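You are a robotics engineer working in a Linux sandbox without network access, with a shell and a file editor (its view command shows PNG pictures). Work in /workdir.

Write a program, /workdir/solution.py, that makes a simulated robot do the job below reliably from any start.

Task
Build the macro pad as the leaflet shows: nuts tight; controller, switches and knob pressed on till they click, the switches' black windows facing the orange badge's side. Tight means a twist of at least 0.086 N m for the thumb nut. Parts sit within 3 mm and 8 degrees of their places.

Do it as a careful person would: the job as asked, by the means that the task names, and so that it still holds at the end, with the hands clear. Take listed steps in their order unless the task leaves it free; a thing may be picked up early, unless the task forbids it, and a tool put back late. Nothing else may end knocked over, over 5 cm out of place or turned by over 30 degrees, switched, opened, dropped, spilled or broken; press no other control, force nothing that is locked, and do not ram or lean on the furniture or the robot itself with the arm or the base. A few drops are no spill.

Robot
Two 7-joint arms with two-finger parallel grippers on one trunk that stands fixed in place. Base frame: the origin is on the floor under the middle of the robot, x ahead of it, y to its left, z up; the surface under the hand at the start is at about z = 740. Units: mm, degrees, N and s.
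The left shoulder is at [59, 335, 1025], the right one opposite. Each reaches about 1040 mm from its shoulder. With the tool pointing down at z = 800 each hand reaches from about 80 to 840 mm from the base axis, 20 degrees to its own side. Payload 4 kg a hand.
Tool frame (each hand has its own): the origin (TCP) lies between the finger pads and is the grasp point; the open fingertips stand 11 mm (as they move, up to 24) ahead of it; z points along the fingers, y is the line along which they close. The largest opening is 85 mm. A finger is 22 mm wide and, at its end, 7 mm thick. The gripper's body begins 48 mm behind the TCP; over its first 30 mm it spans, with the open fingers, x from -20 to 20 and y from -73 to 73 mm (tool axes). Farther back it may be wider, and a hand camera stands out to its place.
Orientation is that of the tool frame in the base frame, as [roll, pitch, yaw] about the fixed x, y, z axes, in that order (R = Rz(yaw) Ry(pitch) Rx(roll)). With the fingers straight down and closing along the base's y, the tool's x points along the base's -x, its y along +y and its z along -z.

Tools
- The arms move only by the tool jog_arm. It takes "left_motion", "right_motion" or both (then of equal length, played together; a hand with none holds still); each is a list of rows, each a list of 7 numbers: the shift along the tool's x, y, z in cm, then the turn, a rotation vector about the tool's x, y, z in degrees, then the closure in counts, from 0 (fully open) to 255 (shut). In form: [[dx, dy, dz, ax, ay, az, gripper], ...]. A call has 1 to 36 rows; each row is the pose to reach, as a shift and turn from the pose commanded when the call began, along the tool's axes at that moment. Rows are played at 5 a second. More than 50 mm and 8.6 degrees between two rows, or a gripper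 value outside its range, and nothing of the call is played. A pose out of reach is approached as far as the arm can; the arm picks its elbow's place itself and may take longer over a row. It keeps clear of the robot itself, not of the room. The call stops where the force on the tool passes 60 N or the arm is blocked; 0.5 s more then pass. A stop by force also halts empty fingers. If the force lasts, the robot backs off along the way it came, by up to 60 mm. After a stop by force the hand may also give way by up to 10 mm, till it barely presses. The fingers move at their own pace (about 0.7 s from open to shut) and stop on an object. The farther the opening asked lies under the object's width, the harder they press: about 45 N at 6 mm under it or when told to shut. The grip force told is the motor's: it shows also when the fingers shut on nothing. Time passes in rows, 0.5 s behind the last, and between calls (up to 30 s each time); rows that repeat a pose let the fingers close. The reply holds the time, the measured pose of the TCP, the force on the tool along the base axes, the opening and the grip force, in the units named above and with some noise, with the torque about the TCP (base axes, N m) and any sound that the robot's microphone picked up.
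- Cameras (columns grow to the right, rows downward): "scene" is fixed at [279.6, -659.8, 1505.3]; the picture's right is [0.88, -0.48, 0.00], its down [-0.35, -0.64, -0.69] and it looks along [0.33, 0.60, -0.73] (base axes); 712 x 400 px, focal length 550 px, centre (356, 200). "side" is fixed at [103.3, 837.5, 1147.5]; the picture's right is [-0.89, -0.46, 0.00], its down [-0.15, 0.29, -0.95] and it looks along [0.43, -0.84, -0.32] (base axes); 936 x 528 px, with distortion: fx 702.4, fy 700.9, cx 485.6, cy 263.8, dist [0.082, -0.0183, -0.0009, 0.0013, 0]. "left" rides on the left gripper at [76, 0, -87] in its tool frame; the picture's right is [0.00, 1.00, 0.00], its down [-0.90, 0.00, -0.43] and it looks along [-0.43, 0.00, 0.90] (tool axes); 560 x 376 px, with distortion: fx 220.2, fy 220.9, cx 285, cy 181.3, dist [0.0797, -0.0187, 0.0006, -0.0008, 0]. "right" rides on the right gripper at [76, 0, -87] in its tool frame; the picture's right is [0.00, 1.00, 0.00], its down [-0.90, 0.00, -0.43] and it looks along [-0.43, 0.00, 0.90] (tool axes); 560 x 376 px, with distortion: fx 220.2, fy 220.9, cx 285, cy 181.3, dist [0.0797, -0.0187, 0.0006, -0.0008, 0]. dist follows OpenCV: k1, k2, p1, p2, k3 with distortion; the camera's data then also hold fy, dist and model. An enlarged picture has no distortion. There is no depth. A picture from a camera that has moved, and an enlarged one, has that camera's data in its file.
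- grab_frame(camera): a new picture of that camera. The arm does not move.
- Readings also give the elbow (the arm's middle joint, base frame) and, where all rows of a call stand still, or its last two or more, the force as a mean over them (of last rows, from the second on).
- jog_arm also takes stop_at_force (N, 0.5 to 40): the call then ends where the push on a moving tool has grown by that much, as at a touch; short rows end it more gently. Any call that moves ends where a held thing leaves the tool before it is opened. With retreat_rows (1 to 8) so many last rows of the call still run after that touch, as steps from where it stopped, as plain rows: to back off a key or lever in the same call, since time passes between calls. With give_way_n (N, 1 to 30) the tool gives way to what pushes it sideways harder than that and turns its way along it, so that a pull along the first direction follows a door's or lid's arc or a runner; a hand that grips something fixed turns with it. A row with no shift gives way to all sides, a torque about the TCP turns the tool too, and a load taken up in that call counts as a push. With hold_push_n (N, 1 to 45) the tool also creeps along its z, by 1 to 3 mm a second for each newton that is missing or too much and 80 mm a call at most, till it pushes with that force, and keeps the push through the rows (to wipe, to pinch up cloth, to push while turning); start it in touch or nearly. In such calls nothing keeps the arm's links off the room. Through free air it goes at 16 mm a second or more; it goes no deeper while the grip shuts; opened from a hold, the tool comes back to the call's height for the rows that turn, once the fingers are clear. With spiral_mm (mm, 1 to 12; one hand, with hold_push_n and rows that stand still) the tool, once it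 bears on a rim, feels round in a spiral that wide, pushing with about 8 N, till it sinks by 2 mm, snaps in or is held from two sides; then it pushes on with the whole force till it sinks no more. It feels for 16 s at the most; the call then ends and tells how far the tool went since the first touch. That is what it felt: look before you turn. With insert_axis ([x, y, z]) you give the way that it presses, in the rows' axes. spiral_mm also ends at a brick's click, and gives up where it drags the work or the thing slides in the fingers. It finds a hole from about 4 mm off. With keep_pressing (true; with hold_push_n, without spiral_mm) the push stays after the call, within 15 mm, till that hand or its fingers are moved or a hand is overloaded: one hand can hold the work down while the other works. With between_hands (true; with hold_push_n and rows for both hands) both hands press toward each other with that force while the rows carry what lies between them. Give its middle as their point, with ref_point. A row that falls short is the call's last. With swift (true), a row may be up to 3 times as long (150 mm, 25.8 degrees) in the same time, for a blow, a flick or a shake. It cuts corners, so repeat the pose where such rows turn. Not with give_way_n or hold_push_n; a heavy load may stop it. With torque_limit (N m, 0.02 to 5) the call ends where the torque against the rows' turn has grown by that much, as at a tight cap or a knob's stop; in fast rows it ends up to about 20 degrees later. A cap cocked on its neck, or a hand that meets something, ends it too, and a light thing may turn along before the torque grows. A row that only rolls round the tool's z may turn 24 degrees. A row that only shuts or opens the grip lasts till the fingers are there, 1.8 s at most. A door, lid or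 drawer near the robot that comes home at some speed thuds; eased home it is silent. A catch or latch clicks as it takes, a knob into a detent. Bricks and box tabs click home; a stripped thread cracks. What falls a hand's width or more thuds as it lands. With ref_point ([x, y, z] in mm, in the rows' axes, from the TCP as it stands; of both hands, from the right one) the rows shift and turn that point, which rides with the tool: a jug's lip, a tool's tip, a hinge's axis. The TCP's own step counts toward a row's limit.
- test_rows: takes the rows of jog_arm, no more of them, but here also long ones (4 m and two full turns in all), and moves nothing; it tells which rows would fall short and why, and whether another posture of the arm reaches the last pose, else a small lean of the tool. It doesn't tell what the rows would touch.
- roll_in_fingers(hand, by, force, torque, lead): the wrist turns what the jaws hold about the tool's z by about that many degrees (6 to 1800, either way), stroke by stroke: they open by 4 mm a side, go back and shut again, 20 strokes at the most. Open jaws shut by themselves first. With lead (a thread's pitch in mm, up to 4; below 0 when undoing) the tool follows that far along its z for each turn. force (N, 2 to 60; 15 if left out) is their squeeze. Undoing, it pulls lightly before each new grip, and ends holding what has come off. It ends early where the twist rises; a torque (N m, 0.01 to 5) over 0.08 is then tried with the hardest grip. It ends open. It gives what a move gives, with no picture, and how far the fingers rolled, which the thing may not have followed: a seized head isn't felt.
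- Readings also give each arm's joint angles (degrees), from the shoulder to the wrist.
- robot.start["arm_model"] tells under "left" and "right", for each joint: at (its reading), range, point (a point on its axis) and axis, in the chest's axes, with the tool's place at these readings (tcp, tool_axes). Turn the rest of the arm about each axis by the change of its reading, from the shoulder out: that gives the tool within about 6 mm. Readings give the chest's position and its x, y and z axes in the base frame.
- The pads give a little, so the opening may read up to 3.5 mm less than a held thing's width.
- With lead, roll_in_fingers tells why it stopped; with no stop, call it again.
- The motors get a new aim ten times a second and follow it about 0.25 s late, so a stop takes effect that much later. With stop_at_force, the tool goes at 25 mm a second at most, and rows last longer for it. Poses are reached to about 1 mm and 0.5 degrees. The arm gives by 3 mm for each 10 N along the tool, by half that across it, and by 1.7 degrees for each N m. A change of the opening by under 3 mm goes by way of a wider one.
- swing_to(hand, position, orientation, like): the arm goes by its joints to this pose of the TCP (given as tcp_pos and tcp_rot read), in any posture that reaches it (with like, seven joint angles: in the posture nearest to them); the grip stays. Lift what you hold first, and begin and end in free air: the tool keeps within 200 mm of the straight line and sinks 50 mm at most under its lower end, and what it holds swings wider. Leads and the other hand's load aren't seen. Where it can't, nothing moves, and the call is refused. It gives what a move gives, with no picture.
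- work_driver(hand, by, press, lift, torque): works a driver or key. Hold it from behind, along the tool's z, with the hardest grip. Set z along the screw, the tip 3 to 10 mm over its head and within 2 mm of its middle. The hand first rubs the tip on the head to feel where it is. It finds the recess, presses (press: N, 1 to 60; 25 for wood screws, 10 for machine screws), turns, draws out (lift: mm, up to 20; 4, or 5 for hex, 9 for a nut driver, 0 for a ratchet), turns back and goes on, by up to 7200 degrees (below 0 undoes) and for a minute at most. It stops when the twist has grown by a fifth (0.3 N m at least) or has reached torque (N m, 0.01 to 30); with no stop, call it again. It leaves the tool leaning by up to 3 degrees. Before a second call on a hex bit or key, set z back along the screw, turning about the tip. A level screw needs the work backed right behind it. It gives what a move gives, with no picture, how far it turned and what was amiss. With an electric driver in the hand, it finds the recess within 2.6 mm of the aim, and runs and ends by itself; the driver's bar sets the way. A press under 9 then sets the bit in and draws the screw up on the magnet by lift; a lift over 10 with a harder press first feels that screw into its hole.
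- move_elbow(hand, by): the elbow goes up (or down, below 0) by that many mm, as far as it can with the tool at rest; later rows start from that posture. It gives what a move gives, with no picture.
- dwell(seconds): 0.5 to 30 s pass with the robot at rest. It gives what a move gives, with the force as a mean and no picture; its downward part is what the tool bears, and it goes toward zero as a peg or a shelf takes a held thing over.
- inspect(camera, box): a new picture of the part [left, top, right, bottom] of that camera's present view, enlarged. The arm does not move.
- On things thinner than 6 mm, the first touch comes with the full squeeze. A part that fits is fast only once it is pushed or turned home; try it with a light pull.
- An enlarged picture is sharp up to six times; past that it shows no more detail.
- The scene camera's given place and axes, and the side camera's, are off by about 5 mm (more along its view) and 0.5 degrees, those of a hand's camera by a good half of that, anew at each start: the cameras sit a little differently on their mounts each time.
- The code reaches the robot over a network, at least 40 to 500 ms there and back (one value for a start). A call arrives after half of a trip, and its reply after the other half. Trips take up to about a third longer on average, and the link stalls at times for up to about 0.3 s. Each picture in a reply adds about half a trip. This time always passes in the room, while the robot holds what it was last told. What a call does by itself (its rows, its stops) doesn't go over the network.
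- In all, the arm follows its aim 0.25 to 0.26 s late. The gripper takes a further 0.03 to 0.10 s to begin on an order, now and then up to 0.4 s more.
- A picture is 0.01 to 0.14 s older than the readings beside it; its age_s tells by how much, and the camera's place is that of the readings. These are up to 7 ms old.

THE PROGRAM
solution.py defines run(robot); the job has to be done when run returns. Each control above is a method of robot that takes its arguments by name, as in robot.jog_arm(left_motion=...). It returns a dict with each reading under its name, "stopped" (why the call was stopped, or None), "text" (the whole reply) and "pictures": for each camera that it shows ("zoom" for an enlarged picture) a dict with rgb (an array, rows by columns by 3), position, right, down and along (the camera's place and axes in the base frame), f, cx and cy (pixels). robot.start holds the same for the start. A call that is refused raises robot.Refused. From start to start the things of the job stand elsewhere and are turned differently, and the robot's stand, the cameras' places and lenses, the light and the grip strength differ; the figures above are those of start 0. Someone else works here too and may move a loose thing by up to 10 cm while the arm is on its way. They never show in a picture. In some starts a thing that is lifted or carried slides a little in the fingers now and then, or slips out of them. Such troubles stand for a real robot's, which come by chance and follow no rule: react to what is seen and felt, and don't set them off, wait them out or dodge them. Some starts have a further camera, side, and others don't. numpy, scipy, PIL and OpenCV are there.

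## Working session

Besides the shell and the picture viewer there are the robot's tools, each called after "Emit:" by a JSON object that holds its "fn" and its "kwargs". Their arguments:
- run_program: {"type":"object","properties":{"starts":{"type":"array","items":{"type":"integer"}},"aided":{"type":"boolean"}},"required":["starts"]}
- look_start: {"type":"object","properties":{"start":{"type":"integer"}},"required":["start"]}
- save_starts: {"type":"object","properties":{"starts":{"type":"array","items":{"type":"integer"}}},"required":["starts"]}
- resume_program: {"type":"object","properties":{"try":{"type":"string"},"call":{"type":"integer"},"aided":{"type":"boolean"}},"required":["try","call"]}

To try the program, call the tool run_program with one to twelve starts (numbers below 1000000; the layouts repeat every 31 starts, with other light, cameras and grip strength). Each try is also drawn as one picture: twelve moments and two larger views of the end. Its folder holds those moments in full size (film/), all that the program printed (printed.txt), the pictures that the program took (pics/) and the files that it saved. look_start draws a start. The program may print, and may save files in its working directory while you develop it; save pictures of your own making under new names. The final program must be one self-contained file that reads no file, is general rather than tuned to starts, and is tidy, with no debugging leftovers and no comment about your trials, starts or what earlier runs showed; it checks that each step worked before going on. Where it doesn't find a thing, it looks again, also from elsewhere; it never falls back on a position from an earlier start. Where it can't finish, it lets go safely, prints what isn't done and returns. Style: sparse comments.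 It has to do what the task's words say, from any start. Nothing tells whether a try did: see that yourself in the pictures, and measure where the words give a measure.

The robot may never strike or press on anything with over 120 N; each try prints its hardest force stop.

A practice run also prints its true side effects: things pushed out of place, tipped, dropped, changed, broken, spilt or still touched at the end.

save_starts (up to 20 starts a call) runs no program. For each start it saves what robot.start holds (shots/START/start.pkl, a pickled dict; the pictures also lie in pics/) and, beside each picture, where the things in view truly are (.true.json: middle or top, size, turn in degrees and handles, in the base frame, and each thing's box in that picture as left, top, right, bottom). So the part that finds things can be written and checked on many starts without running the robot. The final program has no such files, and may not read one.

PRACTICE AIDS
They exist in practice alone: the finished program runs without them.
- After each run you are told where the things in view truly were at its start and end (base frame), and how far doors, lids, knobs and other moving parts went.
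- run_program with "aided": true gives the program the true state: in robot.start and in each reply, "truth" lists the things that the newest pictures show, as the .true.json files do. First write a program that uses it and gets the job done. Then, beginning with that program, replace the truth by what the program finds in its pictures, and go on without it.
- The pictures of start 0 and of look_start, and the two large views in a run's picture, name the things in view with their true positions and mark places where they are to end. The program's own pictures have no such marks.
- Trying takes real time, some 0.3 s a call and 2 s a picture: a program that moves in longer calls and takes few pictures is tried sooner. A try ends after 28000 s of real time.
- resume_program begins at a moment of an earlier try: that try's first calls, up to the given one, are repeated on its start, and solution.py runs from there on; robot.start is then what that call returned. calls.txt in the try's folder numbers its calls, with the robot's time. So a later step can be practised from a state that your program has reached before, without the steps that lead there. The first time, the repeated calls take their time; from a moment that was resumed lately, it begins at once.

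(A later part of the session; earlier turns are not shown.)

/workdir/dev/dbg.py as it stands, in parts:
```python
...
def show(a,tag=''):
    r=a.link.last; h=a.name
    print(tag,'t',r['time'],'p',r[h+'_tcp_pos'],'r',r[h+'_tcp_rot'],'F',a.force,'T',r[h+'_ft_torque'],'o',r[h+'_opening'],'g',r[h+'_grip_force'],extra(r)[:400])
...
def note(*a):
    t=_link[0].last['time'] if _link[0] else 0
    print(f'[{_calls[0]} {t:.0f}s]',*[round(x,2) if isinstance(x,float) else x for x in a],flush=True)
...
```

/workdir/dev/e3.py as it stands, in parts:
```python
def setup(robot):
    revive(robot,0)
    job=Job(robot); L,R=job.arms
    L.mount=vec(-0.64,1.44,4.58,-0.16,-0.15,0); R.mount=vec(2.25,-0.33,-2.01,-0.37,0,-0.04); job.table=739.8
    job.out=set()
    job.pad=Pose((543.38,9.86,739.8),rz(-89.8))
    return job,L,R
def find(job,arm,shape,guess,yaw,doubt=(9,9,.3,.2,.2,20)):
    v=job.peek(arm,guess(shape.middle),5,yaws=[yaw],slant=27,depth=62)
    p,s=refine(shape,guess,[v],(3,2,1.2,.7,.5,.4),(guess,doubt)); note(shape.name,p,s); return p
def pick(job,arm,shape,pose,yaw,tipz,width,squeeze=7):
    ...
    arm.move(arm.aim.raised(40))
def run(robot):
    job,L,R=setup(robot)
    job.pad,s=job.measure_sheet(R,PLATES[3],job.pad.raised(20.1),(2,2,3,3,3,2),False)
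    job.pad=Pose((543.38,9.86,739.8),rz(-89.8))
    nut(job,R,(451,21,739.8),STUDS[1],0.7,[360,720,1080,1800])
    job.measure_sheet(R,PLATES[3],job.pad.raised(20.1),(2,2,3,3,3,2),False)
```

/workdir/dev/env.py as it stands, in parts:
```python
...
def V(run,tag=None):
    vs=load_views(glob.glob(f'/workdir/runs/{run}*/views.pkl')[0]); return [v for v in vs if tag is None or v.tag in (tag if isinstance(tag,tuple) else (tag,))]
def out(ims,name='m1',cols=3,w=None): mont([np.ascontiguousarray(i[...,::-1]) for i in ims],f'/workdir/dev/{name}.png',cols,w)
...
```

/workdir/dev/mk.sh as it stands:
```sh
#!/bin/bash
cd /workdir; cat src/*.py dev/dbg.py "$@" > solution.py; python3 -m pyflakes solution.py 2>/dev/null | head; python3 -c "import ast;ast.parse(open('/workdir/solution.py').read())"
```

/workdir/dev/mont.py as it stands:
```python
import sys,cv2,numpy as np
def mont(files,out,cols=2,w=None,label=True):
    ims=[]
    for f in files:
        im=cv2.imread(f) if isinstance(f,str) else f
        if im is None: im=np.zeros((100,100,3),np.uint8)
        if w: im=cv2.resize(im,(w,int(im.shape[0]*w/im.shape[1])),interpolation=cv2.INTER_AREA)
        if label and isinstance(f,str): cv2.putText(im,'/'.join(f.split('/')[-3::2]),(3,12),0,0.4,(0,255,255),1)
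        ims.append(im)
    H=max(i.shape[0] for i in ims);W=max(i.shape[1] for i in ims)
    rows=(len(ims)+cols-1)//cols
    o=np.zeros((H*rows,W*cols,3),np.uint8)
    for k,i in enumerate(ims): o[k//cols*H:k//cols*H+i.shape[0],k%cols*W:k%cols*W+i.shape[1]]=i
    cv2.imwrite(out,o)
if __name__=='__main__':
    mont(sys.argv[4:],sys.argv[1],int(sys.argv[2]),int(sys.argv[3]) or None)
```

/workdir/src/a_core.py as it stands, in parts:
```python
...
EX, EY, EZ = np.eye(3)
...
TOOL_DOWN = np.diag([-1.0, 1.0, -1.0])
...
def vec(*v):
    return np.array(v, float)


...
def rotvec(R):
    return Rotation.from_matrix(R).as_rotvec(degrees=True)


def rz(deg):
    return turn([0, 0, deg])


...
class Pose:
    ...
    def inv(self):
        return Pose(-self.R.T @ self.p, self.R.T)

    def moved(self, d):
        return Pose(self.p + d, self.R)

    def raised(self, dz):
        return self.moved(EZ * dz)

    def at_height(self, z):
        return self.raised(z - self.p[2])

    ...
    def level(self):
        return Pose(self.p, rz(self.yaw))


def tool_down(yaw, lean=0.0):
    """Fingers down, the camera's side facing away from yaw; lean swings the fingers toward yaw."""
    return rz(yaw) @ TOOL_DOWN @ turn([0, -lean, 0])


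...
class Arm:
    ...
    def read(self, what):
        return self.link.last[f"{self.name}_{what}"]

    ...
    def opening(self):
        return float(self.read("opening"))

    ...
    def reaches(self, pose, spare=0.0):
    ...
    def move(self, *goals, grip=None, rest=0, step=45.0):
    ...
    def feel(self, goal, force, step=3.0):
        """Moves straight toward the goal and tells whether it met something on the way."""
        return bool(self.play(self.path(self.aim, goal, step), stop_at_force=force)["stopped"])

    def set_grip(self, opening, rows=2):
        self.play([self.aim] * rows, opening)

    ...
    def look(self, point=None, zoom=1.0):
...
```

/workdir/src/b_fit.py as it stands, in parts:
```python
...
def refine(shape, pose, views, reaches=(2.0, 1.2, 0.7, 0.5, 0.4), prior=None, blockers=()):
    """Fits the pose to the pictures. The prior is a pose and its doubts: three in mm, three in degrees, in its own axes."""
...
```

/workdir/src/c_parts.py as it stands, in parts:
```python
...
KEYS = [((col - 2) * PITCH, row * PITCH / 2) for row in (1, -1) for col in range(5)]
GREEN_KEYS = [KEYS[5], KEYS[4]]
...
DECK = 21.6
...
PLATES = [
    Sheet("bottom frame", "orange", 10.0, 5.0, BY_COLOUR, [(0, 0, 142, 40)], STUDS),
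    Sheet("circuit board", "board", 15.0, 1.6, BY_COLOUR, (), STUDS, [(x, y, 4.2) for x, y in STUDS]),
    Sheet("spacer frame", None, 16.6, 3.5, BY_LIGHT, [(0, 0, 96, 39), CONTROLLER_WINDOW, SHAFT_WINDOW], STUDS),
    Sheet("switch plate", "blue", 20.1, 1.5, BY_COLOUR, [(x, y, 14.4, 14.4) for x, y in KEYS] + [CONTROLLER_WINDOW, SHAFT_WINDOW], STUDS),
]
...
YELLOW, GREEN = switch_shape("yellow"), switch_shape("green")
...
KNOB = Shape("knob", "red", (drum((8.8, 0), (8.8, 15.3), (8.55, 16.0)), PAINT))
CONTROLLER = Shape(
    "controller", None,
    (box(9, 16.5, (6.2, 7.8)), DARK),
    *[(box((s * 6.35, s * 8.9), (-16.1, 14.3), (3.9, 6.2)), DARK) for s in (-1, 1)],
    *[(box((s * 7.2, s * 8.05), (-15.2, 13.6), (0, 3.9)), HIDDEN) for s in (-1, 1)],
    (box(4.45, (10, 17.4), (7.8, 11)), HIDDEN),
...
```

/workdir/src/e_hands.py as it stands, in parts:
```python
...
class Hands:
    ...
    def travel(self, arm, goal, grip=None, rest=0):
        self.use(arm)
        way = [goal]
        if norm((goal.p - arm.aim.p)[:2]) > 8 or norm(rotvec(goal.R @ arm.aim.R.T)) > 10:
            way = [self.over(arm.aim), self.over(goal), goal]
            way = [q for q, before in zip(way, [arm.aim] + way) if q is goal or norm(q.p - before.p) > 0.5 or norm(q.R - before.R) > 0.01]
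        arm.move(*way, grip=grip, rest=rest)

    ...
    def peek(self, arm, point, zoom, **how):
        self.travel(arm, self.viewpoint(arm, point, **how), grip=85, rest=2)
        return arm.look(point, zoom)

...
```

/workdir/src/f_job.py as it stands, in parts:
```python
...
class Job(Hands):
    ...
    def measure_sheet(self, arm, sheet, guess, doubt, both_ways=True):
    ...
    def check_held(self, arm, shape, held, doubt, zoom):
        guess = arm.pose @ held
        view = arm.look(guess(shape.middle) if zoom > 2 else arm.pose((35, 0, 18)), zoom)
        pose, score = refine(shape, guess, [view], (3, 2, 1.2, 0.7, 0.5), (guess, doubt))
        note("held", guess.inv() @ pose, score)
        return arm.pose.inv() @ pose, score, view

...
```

View /workdir/dev/m1.png

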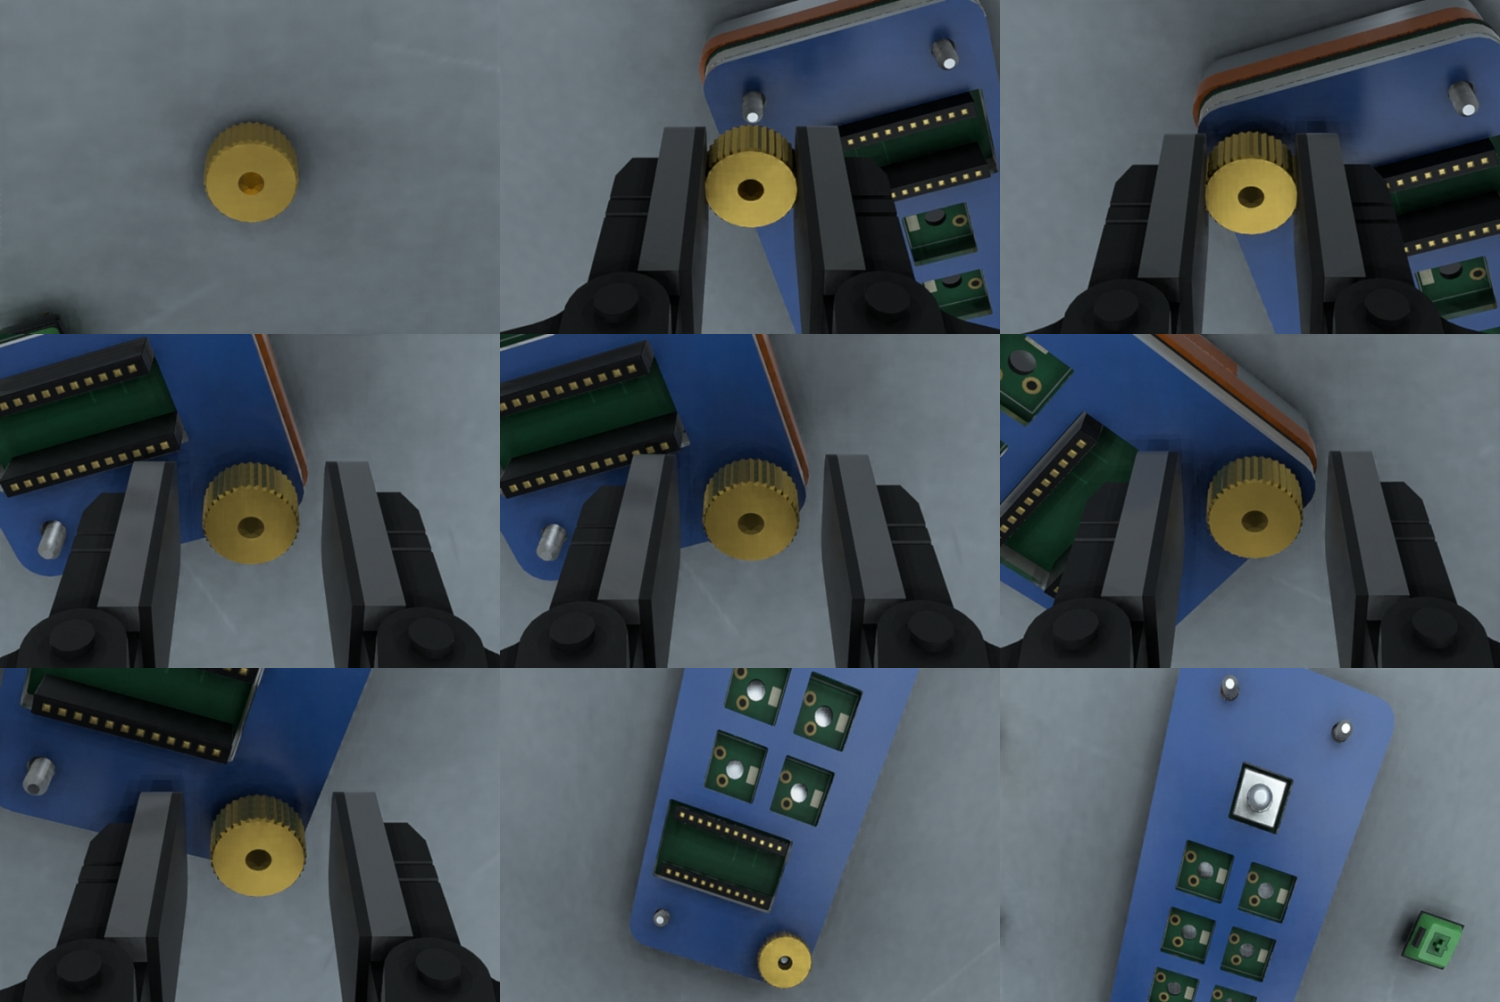

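```bash
cd /workdir
python3 - <<'EOF'
s=open('/workdir/dev/e3.py').read()
s=s[:s.index('def run(robot)')]+'''
def seat(job,arm,shape,held,target,R,above,forces,lo,off=(0,0,0)):
    job.travel(arm,Pose(target.p+EZ*(above+10)-R@held.p,R),rest=1)
    held,s,v=job.check_held(arm,shape,held,(1,1,1,4,4,4 if shape is not KNOB else .1),4); note('held',held.p,rotvec(TOOL_DOWN@held.R))
    if shape is KNOB: goal=Pose(target.p-R@held.p,R)
    else: goal=target@held.inv()
    goal=goal.moved(vec(*off))
    arm.move(goal.raised(above),step=4)
    note('above',target.inv()@arm.pose@held)
    for f in forces:
        met=arm.feel(goal.raised(lo),f,1.5); show(arm,f'felt{f}')
        note('at',met,target.inv()@arm.pose@held)
        if 'click' in arm.link.last['text']: break
    job.check_held(arm,shape,held,(1,1,1,4,4,4 if shape is not KNOB else .1),4)
    arm.set_grip(arm.opening+5,3); show(arm,'open')
    arm.move(arm.aim.raised(35),rest=1)
    v=arm.look(target(shape.middle),5)
    p,s=refine(shape,target,[v],(3,2,1.2,.7,.5,.4),(target,(.5,.5,5,3,3,3))); note('seen',target.inv()@p,s)
def switch(job,arm,shape,P,yaw,key,off=(0,0,0)):
    guess=Pose(vec(*P)+EZ*8.25,rz(yaw))
    v=job.peek(arm,guess.p,5,slant=0,depth=62)
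    res=[]
    for k in range(4):
        g=guess@Pose((0,0,0),rz(90*k)); p,s=refine(shape,g,[v],(3,2,1.2,.7,.5,.4),(g,(9,9,.3,.5,.5,20))); res.append((s,k,p)); note(k,p,s)
    pose=max(res)[2]
    target=job.pad@Pose((*key,DECK))
    for way in (0,180):
        a,b=(Pose(q.p+EZ*28,tool_down(q.yaw+way)) for q in (pose,target))
        if arm.reaches(a) and arm.reaches(b): break
    pose=find(job,arm,shape,pose,pose.yaw+way,(2,2,.3,.5,.5,5))
    held=pick(job,arm,shape,pose,pose.yaw+way,3.7,12)
    seat(job,arm,shape,held,target,b.R,9.5,(3,8,15,25,35),-14,off)
def run(robot):
    job,L,R=setup(robot)
    p,s=job.measure_sheet(R,PLATES[3],job.pad.raised(20.1),(2,2,3,3,3,2),False)
    job.pad=p.level().at_height(job.table)
    pose=find(job,R,CONTROLLER,Pose((626.3,-178.3,744),rz(85.3)),-5)
    target=job.pad@Pose((-61.1,6.55,25.1-3.9))
    for way in (90,-90):
        a,b=(Pose(q.p+EZ*28,tool_down(q.yaw+way)) for q in (pose,target))
        if R.reaches(a) and R.reaches(b): break
    held=pick(job,R,CONTROLLER,pose,pose.yaw+way,5.0,18)
    seat(job,R,CONTROLLER,held,target,b.R,6,(3,8,15,25,35),-14)
    switch(job,R,GREEN,(476,-29,739.8),90,GREEN_KEYS[0])
    switch(job,R,YELLOW,(630,-39,739.8),-107,KEYS[0])
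    pose=find(job,R,KNOB,Pose((713.5,-60.4,739.8)),22,(9,9,.3,.2,.2,.1))
    held=pick(job,R,KNOB,pose,22,7,17.6)
    seat(job,R,KNOB,held,job.pad@Pose((61,0,23)),tool_down(0),14,(3,8,15,25,35),-14)
'''
open('/workdir/dev/e3.py','w').write(s)
EOF
dev/mk.sh dev/e3.py
```

```text
(no output)
```

Emit:
{"fn": "resume_program", "kwargs": {"try": "011_start0", "call": 110}}

```text
start 0: the program ran to its end; ended at 359 s after 87 calls; force stops 0; side effects: none; picture: runs/015_start0/film.png
truly, at the start (base frame, mm): steel base middle [543.0, 10.0, 754.0], turned -90.0 degrees; bottom frame middle [635.0, 303.0, 754.0], turned -78.0 degrees; pad circuit board middle [552.0, 285.0, 762.0], turned -78.0 degrees; spacer frame middle [469.0, 267.0, 754.0], turned -78.0 degrees; switch plate middle [718.0, 320.0, 753.0], turned -78.0 degrees; thumb nut middle [451.0, 21.0, 745.0], turned 120.0 degrees; thumb nut middle [390.0, -246.0, 745.0], turned 106.0 degrees; thumb nut middle [669.0, -313.0, 750.0], turned -146.0 degrees; thumb nut middle [344.0, -45.0, 745.0], turned 126.0 degrees; plug-in controller middle [626.0, -178.0, 750.0], turned 85.0 degrees; pad switch middle [630.0, -39.0, 747.0], turned -107.0 degrees; pad switch middle [640.0, 101.0, 747.0], turned -43.0 degrees; pad switch middle [706.0, -302.0, 751.0], turned 165.0 degrees; pad switch middle [537.0, -279.0, 755.0], turned 64.0 degrees; pad switch middle [476.0, -29.0, 747.0], turned 90.0 degrees; pad switch middle [670.0, -357.0, 747.0], turned 162.0 degrees
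truly, at the end (base frame, mm): steel base middle [543.0, 10.0, 754.0], turned -90.0 degrees; bottom frame middle [543.0, 10.0, 752.0], turned -90.0 degrees; pad circuit board middle [543.0, 10.0, 765.0], turned -90.0 degrees; spacer frame middle [543.0, 10.0, 758.0], turned -90.0 degrees; switch plate middle [543.0, 10.0, 761.0], turned -90.0 degrees; thumb nut middle [451.0, 21.0, 745.0], turned 120.0 degrees; thumb nut middle [390.0, -246.0, 745.0], turned 106.0 degrees; thumb nut middle [669.0, -313.0, 750.0], turned -146.0 degrees; thumb nut middle [344.0, -45.0, 745.0], turned 126.0 degrees; plug-in controller middle [550.0, 71.0, 767.0], turned -90.0 degrees; pad switch middle [553.0, 49.0, 761.0], turned -89.0 degrees; pad switch middle [640.0, 101.0, 747.0], turned -43.0 degrees; pad switch middle [706.0, -302.0, 751.0], turned 165.0 degrees; pad switch middle [537.0, -279.0, 755.0], turned 64.0 degrees; pad switch middle [477.0, -91.0, 748.0], turned -96.0 degrees; pad switch middle [670.0, -357.0, 747.0], turned 162.0 degrees
0.3 g 25.7 
[64 318s] at False <[-1.1   1.1   0.97] tilt 0.4 yaw 0.3>
[65 318s] held <[-0.44 -0.03 -0.23] tilt 1.2 yaw 0.6> 0.3
open t 321.7 p [553.9, 48.1, 790.6] r [-179.6, -0.3, 91.0] F [ 0.06 -0.19  0.02] T [-0.03, 0.0, 0.0] o 15.4 g 0.0 
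[68 323s] seen <[-0.14  0.28 -0.53] tilt 1.1 yaw 0.7> 0.93
[70 328s] knob <[713.55 -60.52 739.8 ] tilt 0.0 yaw 0.0> 0.91
[73 334s] pick off [ 0.65  0.22 -0.8 ] False
grip t 335.6 p [714.3, -60.3, 770.5] r [179.7, -0.1, -158.2] F [0.05 0.02 0.08] T [0.02, 0.0, 0.03] o 17.8 g 30.6 
[77 340s] held <[ 0.39  0.15 -0.03] tilt 1.3 yaw -0.0> 0.86
[77 340s] held [ 0.3  -0.01 30.73] [  0.05  -1.4  -21.8 ]
[78 342s] above <[ 0.91  0.68 13.17] tilt 1.1 yaw 68.2>
felt3 t 343.5 p [543.7, -51.6, 805.6] r [-179.9, -0.3, -180.0] F [ 0.  -0.3  0.8] T [0.01, 0.05, -0.07] o 17.8 g 29.9 stopped in row 4 (right hand): the force on the tool changed by as much as was asked; the commanded pose now lies on the row's line, as far along as the tool got
[79 344s] at True <[ 0.21 -0.02 12.07] tilt 1.1 yaw 68.2>
felt8 t 346.6 p [544.2, -51.6, 797.1] r [-179.9, -0.2, -180.0] F [-0.5 -0.2  0.7] T [-0.01, 0.04, -0.01] o 17.8 g 30.3 stopped in row 11 (right hand): the force on the tool changed by as much as was asked; the commanded pose now lies on the row's line, as far along as the tool got
[80 347s] at True <[0.21 0.53 3.57] tilt 1.2 yaw 68.2>
[81 349s]    SOUND heard: snap | stopped in row 9 (right hand): the force on the tool changed by as much as was asked; the commanded pose now lies on the row's line, as far along as the tool got
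felt15 t 349.2 p [543.9, -51.6, 795.7] r [-180.0, 0.1, 180.0] F [-0.7  0.3  0.4] T [0.02, 0.01, 0.04] o 17.8 g 30.4 heard: snap | stopped in row 9 (right hand): the force on the tool changed by as much as was asked; the commanded pose now lies on the row's line, as far along as the tool got
[81 349s] at True <[0.15 0.39 2.17] tilt 1.5 yaw 68.2>
felt25 t 352.4 p [545.1, -51.0, 791.9] r [179.9, 0.4, 180.0] F [-4.2 -2.5 18.8] T [-0.06, 0.1, -0.01] o 17.8 g 31.5 
[82 352s] at False <[-0.5   1.76 -1.63] tilt 1.8 yaw 68.2>
felt35 t 353.5 p [545.3, -50.9, 791.5] r [179.9, 0.5, 180.0] F [-3.72 -2.77 18.65] T [-0.08, 0.1, 0.0] o 17.8 g 31.1 
[83 354s] at False <[-0.6   2.01 -2.03] tilt 1.9 yaw 68.2>
[84 354s] held <[1.3  0.56 1.28] tilt 0.8 yaw -0.0> 0.41
open t 356.4 p [545.1, -50.9, 791.6] r [179.9, 0.5, 180.0] F [ 0.21 -0.07  0.11] T [0.01, 0.0, 0.01] o 22.8 g 0.0 
[87 358s] seen <[-0.21  0.04  2.97] tilt 1.5 yaw -0.1> 0.48
```

```bash
cd /workdir; cat runs/015_start0/printed.txt | sed -e 's/stopped in row.*as was asked.*got/STOP/' | cut -c1-220
```

```text
[4 200s] switch plate <[543.24   9.54 760.2 ] tilt 0.3 yaw -90.0> 0.87
[6 203s] controller <[ 626.67 -178.51  744.  ] tilt 0.0 yaw 85.3> 0.94
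[10 214s] pick off [ 0.04 -0.09 -1.1 ] False
grip t 215.8 p [626.8, -178.6, 771.9] r [180.0, 0.0, -4.9] F [ 0.15  0.1  -0.03] T [-0.02, 0.0, 0.04] o 18.2 g 44.5 
[15 224s] held <[0.06 0.42 0.39] tilt 0.2 yaw -0.0> 0.83
[15 224s] held [-0.56 -0.06 27.52] [ -0.11   0.19 -89.83]
[16 227s] above <[-0.65  0.2   5.68] tilt 0.2 yaw 0.2>
felt3 t 228.7 p [549.3, 71.0, 790.0] r [180.0, 0.0, 180.0] F [-0.1 -0.3  1.3] T [-0.04, -0.02, 0.05] o 18.2 g 44.6 STOP
[17 229s] at True <[-0.29  0.1   1.48] tilt 0.2 yaw 0.2>
[18 231s]    SOUND heard: snap | STOP
felt8 t 231.0 p [549.5, 71.4, 788.6] r [179.7, 0.2, 179.9] F [-0.8 -0.5  0.9] T [0.03, -0.03, -0.03] o 18.2 g 45.1 heard: snap | STOP
[18 231s] at True <[-0.84  0.39  0.09] tilt 0.3 yaw 0.1>
felt15 t 233.5 p [549.5, 71.5, 788.6] r [179.9, 0.2, 179.9] F [-0.5 -0.2  0. ] T [0.05, 0.0, -0.01] o 18.2 g 44.4 STOP
[19 234s] at True <[-0.84  0.39  0.09] tilt 0.1 yaw 0.1>
felt25 t 236.5 p [549.5, 71.5, 788.5] r [179.8, 0.4, 179.9] F [-4.6 -4.1 19.7] T [-0.06, 0.17, 0.01] o 18.2 g 44.9 
[20 236s] at False <[-0.89  0.49 -0.01] tilt 0.3 yaw 0.1>
felt35 t 237.6 p [549.5, 71.5, 788.5] r [179.8, 0.4, 179.9] F [-4.62 -4.08 19.98] T [-0.05, 0.2, 0.02] o 18.2 g 44.8 
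[21 238s] at False <[-0.89  0.49 -0.01] tilt 0.3 yaw 0.1>
[22 238s] held <[ 0.01 -0.04  0.1 ] tilt 0.2 yaw 0.3> 0.79
open t 240.5 p [549.5, 71.4, 788.5] r [179.9, 0.2, 179.9] F [ 0.12 -0.09  0.03] T [0.04, -0.01, -0.03] o 22.9 g 0.0 
[25 242s] seen <[-0.71 -0.    1.23] tilt 0.4 yaw -0.0> 0.77
[27 245s] 0 <[476.01 -28.83 748.07] tilt 0.0 yaw 90.2> 0.93
[27 245s] 1 <[476.01 -28.83 748.07] tilt 0.0 yaw -179.8> 0.9
[27 245s] 2 <[476.01 -28.83 748.07] tilt 0.0 yaw -89.8> 0.9
[27 245s] 3 <[476.01 -28.83 748.07] tilt 0.0 yaw 0.2> 0.9
[29 250s] green switch <[476.11 -28.92 748.07] tilt 0.0 yaw 90.1> 0.92
[32 256s] pick off [ 0.08  0.34 -0.07] False
grip t 257.4 p [476.2, -28.5, 775.9] r [180.0, 0.1, 90.0] F [ 0.14  0.16 -0.05] T [-0.02, 0.01, -0.01] o 5.7 g 0.1 
[37 266s] held <[ 0.21 -0.   -0.14] tilt 0.8 yaw -0.1> 0.72
[37 266s] held [-0.16  0.   27.96] [ -1.09  -0.13 179.94]
[38 268s] above <[-0.58  1.1   8.64] tilt 0.3 yaw -0.1>
felt3 t 271.6 p [533.5, 48.8, 785.4] r [-179.6, -0.6, -90.1] F [-0.6 -0.6 -0.3] T [-0.01, 0.0, 0.01] o 5.7 g 0.6 STOP
[39 272s] at True <[-1.03 -0.   -3.96] tilt 0.3 yaw -0.2>
felt8 t 273.5 p [533.7, 48.3, 785.4] r [-179.6, -0.7, -90.1] F [-0.2 -1.   1.4] T [0.01, 0.04, -0.01] o 5.7 g 0.6 STOP
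[40 274s] at True <[-0.48  0.2  -3.96] tilt 0.3 yaw -0.2>
felt15 t 276.0 p [533.9, 48.2, 785.5] r [-179.9, -0.7, -90.0] F [-0.7  0.   1. ] T [-0.04, 0.0, 0.01] o 4.7 g 0.8 STOP
[41 276s] at True <[-0.38  0.25 -3.86] tilt 0.0 yaw -0.1>
felt25 t 278.3 p [534.0, 48.2, 785.3] r [-179.8, -0.5, -90.0] F [-3.5 -4.4 15. ] T [-0.03, 0.12, 0.02] o 5.3 g 0.5 
[42 278s] at False <[-0.47  0.4  -4.06] tilt 0.2 yaw -0.1>
felt35 t 279.4 p [534.0, 48.2, 785.3] r [-179.7, -0.5, -90.0] F [-3.7  -4.12 14.56] T [-0.04, 0.09, 0.03] o 4.8 g 0.1 
[43 279s] at False <[-0.47  0.45 -4.06] tilt 0.3 yaw -0.1>
[44 279s] held <[0. 0. 0.] tilt 0.0 yaw 0.0> 0.0
open t 282.5 p [533.8, 48.2, 785.7] r [-179.9, -0.7, -90.0] F [0.17 0.14 0.38] T [-0.01, -0.02, 0.0] o 9.7 g 0.1 
[47 284s] seen <[-0.03  0.24  0.5 ] tilt 0.1 yaw 0.4> 0.31
[49 287s] 0 <[629.39 -39.69 748.02] tilt 0.0 yaw -106.7> 0.97
[49 287s] 1 <[629.39 -39.69 748.02] tilt 0.0 yaw -16.7> 0.92
[49 287s] 2 <[629.39 -39.69 748.02] tilt 0.0 yaw 73.3> 0.92
[49 287s] 3 <[629.39 -39.69 748.02] tilt 0.0 yaw 163.3> 0.92
[51 294s] yellow switch <[629.59 -39.64 748.03] tilt 0.0 yaw -106.6> 0.94
[54 299s] pick off [-0.48 -0.46  0.17] False
grip t 300.8 p [629.2, -40.0, 776.1] r [-180.0, 0.1, 73.4] F [ 0.05 -0.29  0.09] T [-0.01, 0.03, -0.01] o 10.5 g 32.6 
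[58 304s] held <[0.05 0.01 0.03] tilt 0.5 yaw -0.7> 0.61
[58 304s] held [ 0.45  0.01 28.03] [ 0.47 -0.05 -0.73]
[59 306s] above <[-0.1  -0.05  9.77] tilt 0.2 yaw 0.3>
[60 309s]    SOUND heard: snap | STOP
felt3 t 309.2 p [553.2, 47.0, 790.4] r [-179.6, -0.1, 91.0] F [ 0.  -0.3  0.6] T [-0.06, -0.03, -0.02] o 10.5 g 32.6 heard: snap | STOP
[60 309s] at True <[0.15 0.25 0.97] tilt 0.1 yaw 0.3>
felt8 t 311.6 p [553.7, 47.5, 790.4] r [-179.5, -0.2, 91.0] F [ 0.  -0.2  2.1] T [-0.03, 0.03, -0.05] o 10.3 g 26.0 STOP
[61 312s] at True <[-0.4   0.7   0.97] tilt 0.1 yaw 0.3>
felt15 t 314.2 p [553.8, 47.7, 790.6] r [-179.5, -0.2, 91.0] F [-0.1 -0.5  2.7] T [-0.01, 0.06, 0.01] o 10.3 g 25.7 STOP
[62 314s] at True <[-0.6   0.8   1.17] tilt 0.1 yaw 0.3>
felt25 t 317.3 p [553.9, 47.9, 790.4] r [-179.7, -0.4, 91.0] F [-7.7 -4.7 23.9] T [-0.18, 0.23, 0.02] o 10.3 g 25.7 
[63 317s] at False <[-0.9   1.    0.97] tilt 0.4 yaw 0.3>
felt35 t 318.4 p [554.0, 48.1, 790.4] r [-179.7, -0.4, 91.0] F [-6.87 -5.42 23.87] T [-0.18, 0.22, 0.04] o 10.3 g 25.7 
[64 318s] at False <[-1.1   1.1   0.97] tilt 0.4 yaw 0.3>
[65 318s] held <[-0.44 -0.03 -0.23] tilt 1.2 yaw 0.6> 0.3
open t 321.7 p [553.9, 48.1, 790.6] r [-179.6, -0.3, 91.0] F [ 0.06 -0.19  0.02] T [-0.03, 0.0, 0.0] o 15.4 g 0.0 
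[68 323s] seen <[-0.14  0.28 -0.53] tilt 1.1 yaw 0.7> 0.93
[70 328s] knob <[713.55 -60.52 739.8 ] tilt 0.0 yaw 0.0> 0.91
[73 334s] pick off [ 0.65  0.22 -0.8 ] False
grip t 335.6 p [714.3, -60.3, 770.5] r [179.7, -0.1, -158.2] F [0.05 0.02 0.08] T [0.02, 0.0, 0.03] o 17.8 g 30.6 
[77 340s] held <[ 0.39  0.15 -0.03] tilt 1.3 yaw -0.0> 0.86
[77 340s] held [ 0.3  -0.01 30.73] [  0.05  -1.4  -21.8 ]
[78 342s] above <[ 0.91  0.68 13.17] tilt 1.1 yaw 68.2>
felt3 t 343.5 p [543.7, -51.6, 805.6] r [-179.9, -0.3, -180.0] F [ 0.  -0.3  0.8] T [0.01, 0.05, -0.07] o 17.8 g 29.9 STOP
[79 344s] at True <[ 0.21 -0.02 12.07] tilt 1.1 yaw 68.2>
felt8 t 346.6 p [544.2, -51.6, 797.1] r [-179.9, -0.2, -180.0] F [-0.5 -0.2  0.7] T [-0.01, 0.04, -0.01] o 17.8 g 30.3 STOP
[80 347s] at True <[0.21 0.53 3.57] tilt 1.2 yaw 68.2>
[81 349s]    SOUND heard: snap | STOP
felt15 t 349.2 p [543.9, -51.6, 795.7] r [-180.0, 0.1, 180.0] F [-0.7  0.3  0.4] T [0.02, 0.01, 0.04] o 17.8 g 30.4 heard: snap | STOP
[81 349s] at True <[0.15 0.39 2.17] tilt 1.5 yaw 68.2>
felt25 t 352.4 p [545.1, -51.0, 791.9] r [179.9, 0.4, 180.0] F [-4.2 -2.5 18.8] T [-0.06, 0.1, -0.01] o 17.8 g 31.5 
[82 352s] at False <[-0.5   1.76 -1.63] tilt 1.8 yaw 68.2>
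felt35 t 353.5 p [545.3, -50.9, 791.5] r [179.9, 0.5, 180.0] F [-3.72 -2.77 18.65] T [-0.08, 0.1, 0.0] o 17.8 g 31.1 
[83 354s] at False <[-0.6   2.01 -2.03] tilt 1.9 yaw 68.2>
[84 354s] held <[1.3  0.56 1.28] tilt 0.8 yaw -0.0> 0.41
open t 356.4 p [545.1, -50.9, 791.6] r [179.9, 0.5, 180.0] F [ 0.21 -0.07  0.11] T [0.01, 0.0, 0.01] o 22.8 g 0.0 
[87 358s] seen <[-0.21  0.04  2.97] tilt 1.5 yaw -0.1> 0.48
```

```bash
cd /workdir/dev; cat > t.py <<'EOF'
exec(open('env.py').read())
vs=V('015')
print([(v.n,v.tag) for v in vs])
out([v.rgb for v in vs[2:]],cols=4,w=420)
EOF
python3 t.py; ls ../runs/015_start0/film
```

```text
[(0, 'peek<measure_sheet'), (1, 'peek<measure_sheet'), (2, 'peek<find'), (3, 'check_held<seat'), (4, 'check_held<seat'), (5, 'seat<run'), (6, 'peek<switch'), (7, 'peek<find'), (8, 'check_held<seat'), (9, 'check_held<seat'), (10, 'seat<switch'), (11, 'peek<switch'), (12, 'peek<find'), (13, 'check_held<seat'), (14, 'check_held<seat'), (15, 'seat<switch'), (16, 'peek<find'), (17, 'check_held<seat'), (18, 'check_held<seat'), (19, 'seat<run')]
00_190s.png
01_200s.png
02_211s.png
03_225s.png
04_237s.png
05_250s.png
06_280s.png
07_296s.png
08_314s.png
09_332s.png
10_353s.png
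11_359s.png
```

View /workdir/dev/m1.png

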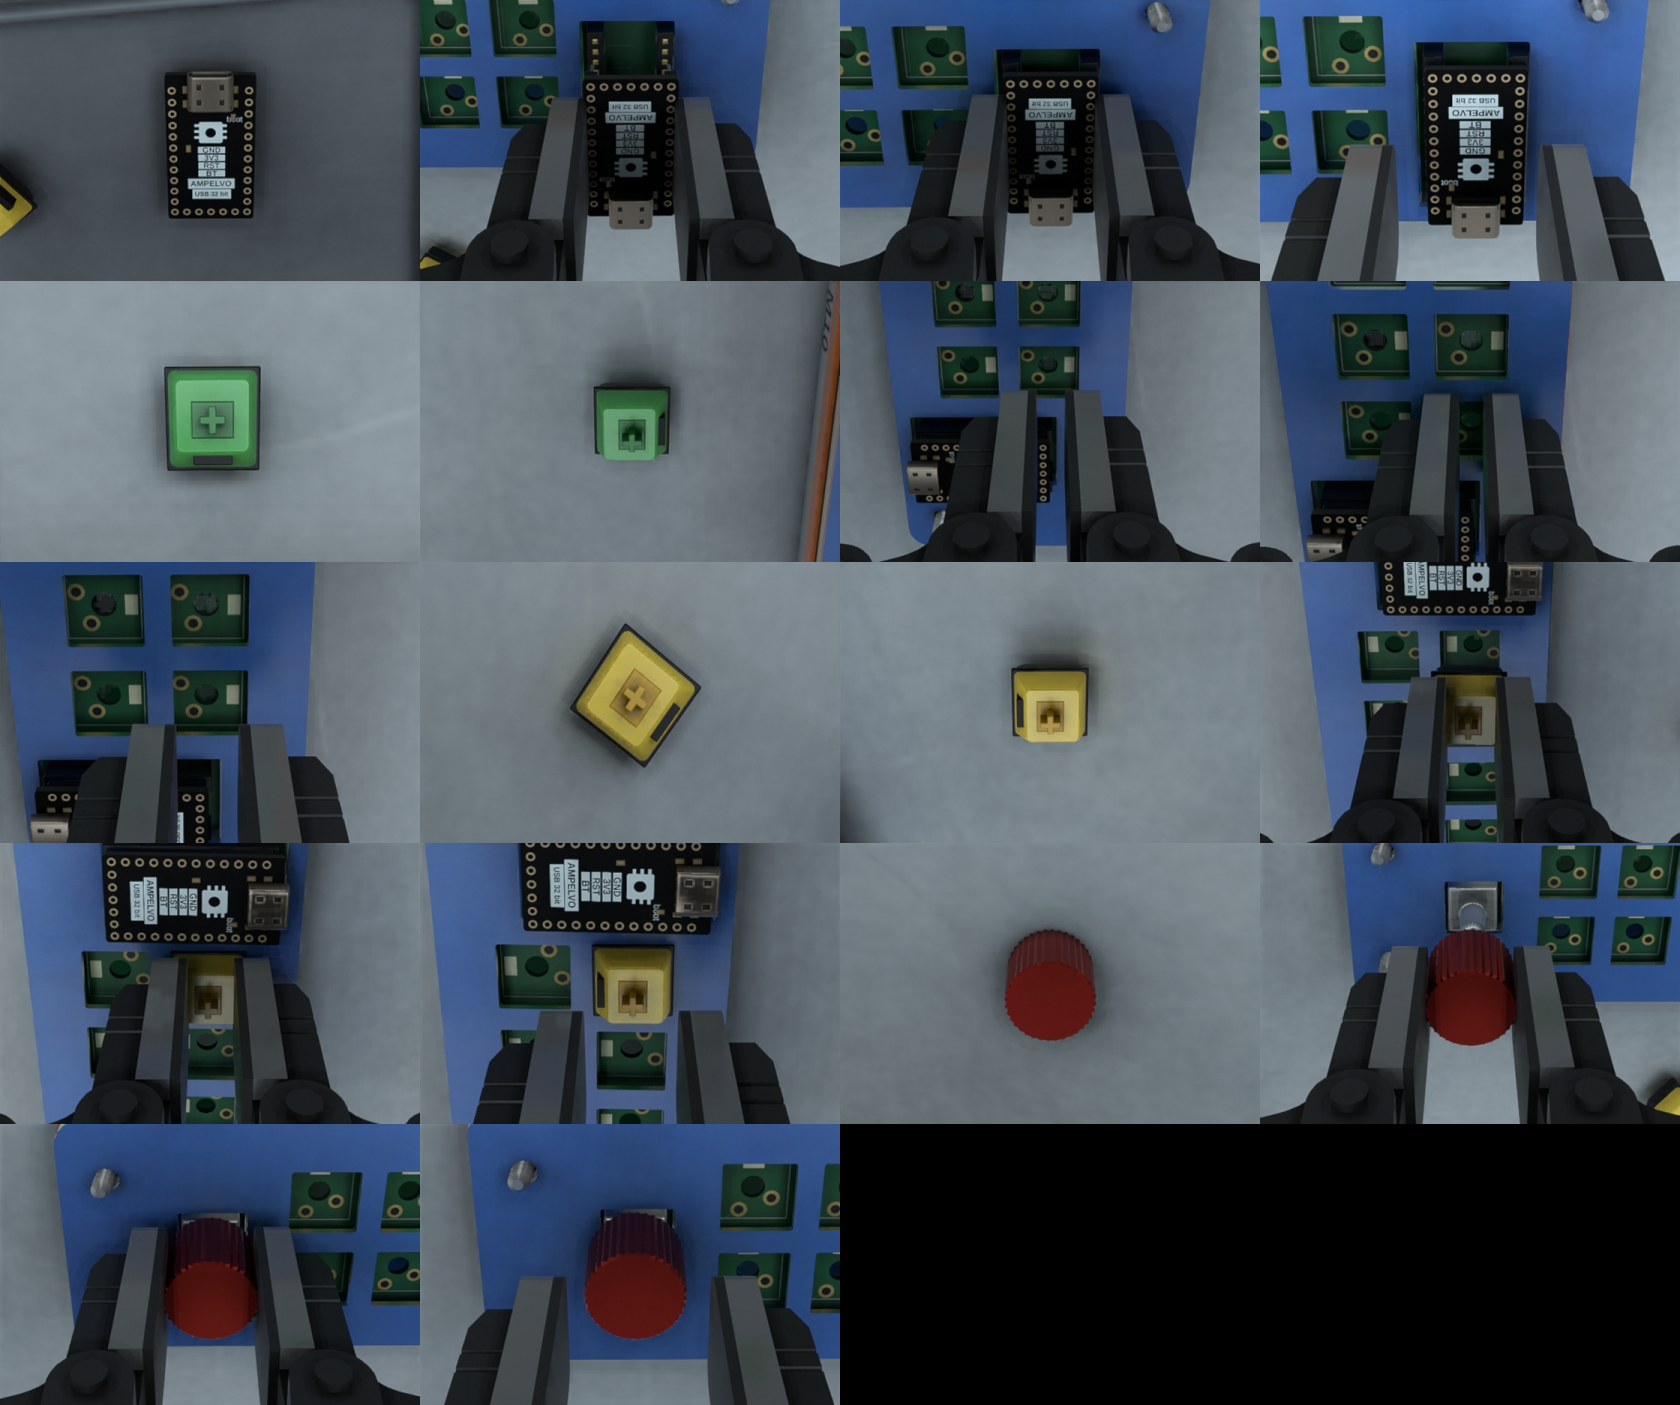

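```bash
cd /workdir; sed -n '137,146p' runs/015_start0/calls.txt
cat > dev/e4.py <<'EOF'
def run(robot):
    job,L,R=setup(robot)
    P=vec(476.1,-28.9,750)
    R.look(P,3); show(R)
    for o in (16,13,11,9,7,5):
        R.set_grip(o,3); show(R,f'o{o}'); R.look(P,4)
EOF
python3 - <<'EOF'
s=open('/workdir/dev/e3.py').read()
open('/workdir/dev/e3lib.py','w').write(s[:s.index('def run(robot)')])
EOF
dev/mk.sh dev/e3lib.py dev/e4.py
```

```text
137 245.5 s inspect
138 250.2 s jog_arm
139 250.6 s inspect
140 252.6 s jog_arm
141 254.1 s jog_arm
142 255.6 s jog_arm
143 257.4 s jog_arm
144 258.9 s jog_arm
145 264.2 s jog_arm
146 265.9 s jog_arm
```

Emit:
{"fn": "resume_program", "kwargs": {"try": "015_start0", "call": 142}}

```text
start 0: the program ran to its end; ended at 269 s after 13 calls; force stops 0; side effects: none; picture: runs/016_start0/film.png
truly, at the start (base frame, mm): steel base middle [543.0, 10.0, 754.0], turned -90.0 degrees; bottom frame middle [635.0, 303.0, 754.0], turned -78.0 degrees; pad circuit board middle [552.0, 285.0, 762.0], turned -78.0 degrees; spacer frame middle [469.0, 267.0, 754.0], turned -78.0 degrees; switch plate middle [718.0, 320.0, 753.0], turned -78.0 degrees; thumb nut middle [451.0, 21.0, 745.0], turned 120.0 degrees; thumb nut middle [390.0, -246.0, 745.0], turned 106.0 degrees; thumb nut middle [669.0, -313.0, 750.0], turned -146.0 degrees; thumb nut middle [344.0, -45.0, 745.0], turned 126.0 degrees; plug-in controller middle [626.0, -178.0, 750.0], turned 85.0 degrees; pad switch middle [630.0, -39.0, 747.0], turned -107.0 degrees; pad switch middle [640.0, 101.0, 747.0], turned -43.0 degrees; pad switch middle [706.0, -302.0, 751.0], turned 165.0 degrees; pad switch middle [537.0, -279.0, 755.0], turned 64.0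 degrees; pad switch middle [476.0, -29.0, 747.0], turned 90.0 degrees; pad switch middle [670.0, -357.0, 747.0], turned 162.0 degrees
truly, at the end (base frame, mm): steel base middle [543.0, 10.0, 754.0], turned -90.0 degrees; bottom frame middle [543.0, 10.0, 752.0], turned -90.0 degrees; pad circuit board middle [543.0, 11.0, 765.0], turned -90.0 degrees; spacer frame middle [543.0, 10.0, 758.0], turned -90.0 degrees; switch plate middle [543.0, 10.0, 761.0], turned -90.0 degrees; thumb nut middle [451.0, 21.0, 745.0], turned 120.0 degrees; thumb nut middle [390.0, -246.0, 745.0], turned 106.0 degrees; thumb nut middle [669.0, -313.0, 750.0], turned -146.0 degrees; thumb nut middle [344.0, -45.0, 745.0], turned 126.0 degrees; plug-in controller middle [550.0, 72.0, 767.0], turned -90.0 degrees; pad switch middle [630.0, -39.0, 747.0], turned -107.0 degrees; pad switch middle [640.0, 101.0, 747.0], turned -43.0 degrees; pad switch middle [706.0, -302.0, 751.0], turned 165.0 degrees; pad switch middle [537.0, -279.0, 755.0], turned 64.0 degrees; pad switch middle [477.0, -91.0, 748.0], turned -96.0 degrees; pad switch middle [670.0, -357.0, 747.0], turned 162.0 degrees
 t 254.6 p [476.7, -29.0, 775.8] r [-179.9, 0.2, 90.1] F [-0.5  0.2  0.1] T [-0.03, 0.04, -0.02] o 21.7 g 0.1 
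o16 t 257.0 p [476.4, -28.7, 775.9] r [-180.0, 0.0, 90.1] F [ 0.06 -0.01  0.07] T [0.01, -0.02, 0.0] o 15.3 g 0.1 
o13 t 259.2 p [476.4, -28.7, 775.9] r [-180.0, 0.0, 90.1] F [0.13 0.06 0.04] T [0.0, 0.02, 0.01] o 12.8 g 0.1 
o11 t 261.3 p [476.4, -28.6, 776.0] r [-180.0, 0.0, 90.1] F [0.01 0.15 0.03] T [-0.01, 0.05, 0.02] o 11.6 g 0.1 
o9 t 263.5 p [476.4, -28.7, 775.9] r [-180.0, 0.0, 90.1] F [ 0.09  0.29 -0.07] T [0.02, -0.04, 0.01] o 9.0 g 0.1 
o7 t 265.6 p [476.4, -28.7, 775.9] r [-180.0, 0.0, 90.1] F [0.07 0.15 0.11] T [0.0, 0.0, 0.0] o 7.5 g 0.0 
o5 t 267.8 p [476.4, -28.7, 775.9] r [-180.0, 0.0, 90.1] F [-0.21  0.2  -0.05] T [0.0, 0.0, 0.03] o 4.7 g 0.0
```

```bash
cd /workdir/dev; cat > t.py <<'EOF'
exec(open('env.py').read())
vs=V('016')
out([v.rgb for v in vs],cols=4,w=420)
EOF
python3 t.py
```

```text
(no output)
```

View /workdir/dev/m1.png

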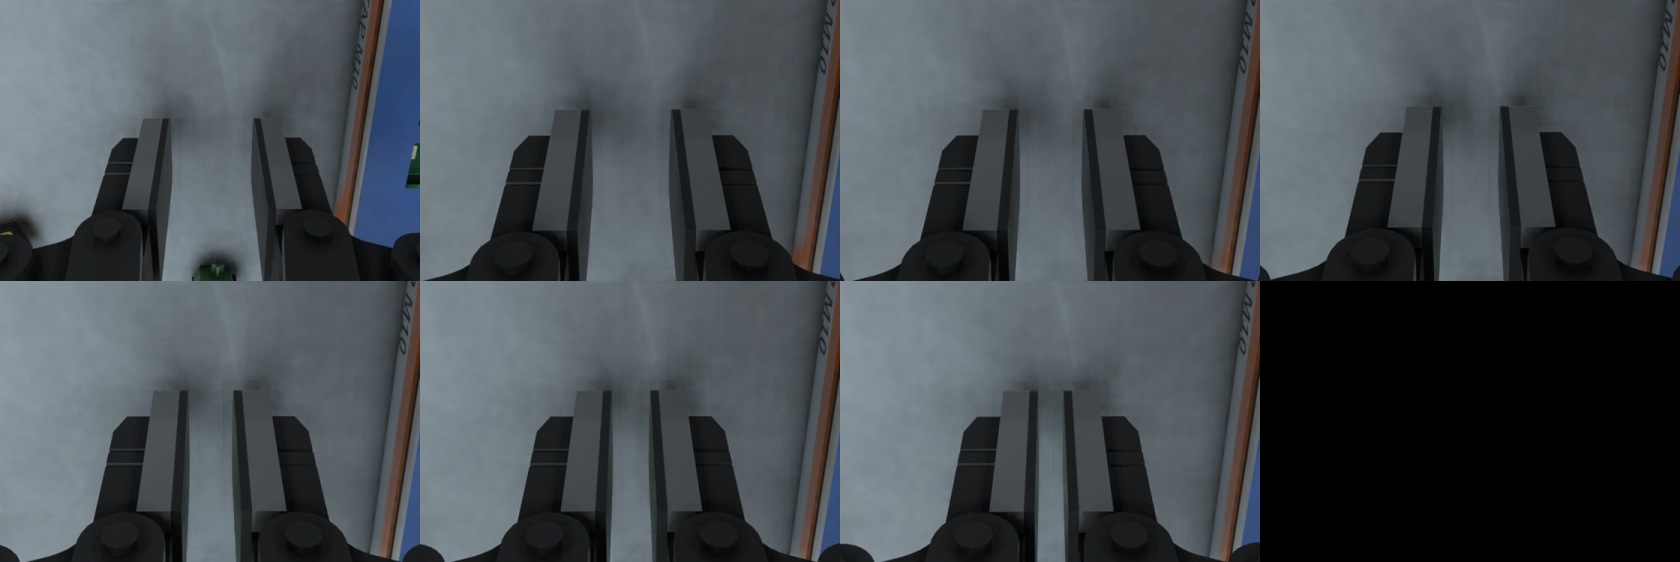

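```bash
cd /workdir
cd dev; cat > t.py <<'EOF'
import pickle,cv2,numpy as np
from mont import mont
ims=[]
for s in (1,4,5,8,9,13):
    S=pickle.load(open(f'/workdir/runs/007_start{s}/shots.pkl','rb'))
    for d in S:
        if d['tag']=='leaf': ims.append(np.ascontiguousarray(d['rgb'][...,::-1])); print(s,d['rgb'].shape)
mont(ims,'m1.png',2,900)
EOF
python3 t.py
```

```text
1 (400, 712, 3)
4 (400, 712, 3)
5 (400, 712, 3)
8 (400, 712, 3)
9 (400, 712, 3)
13 (400, 712, 3)
```

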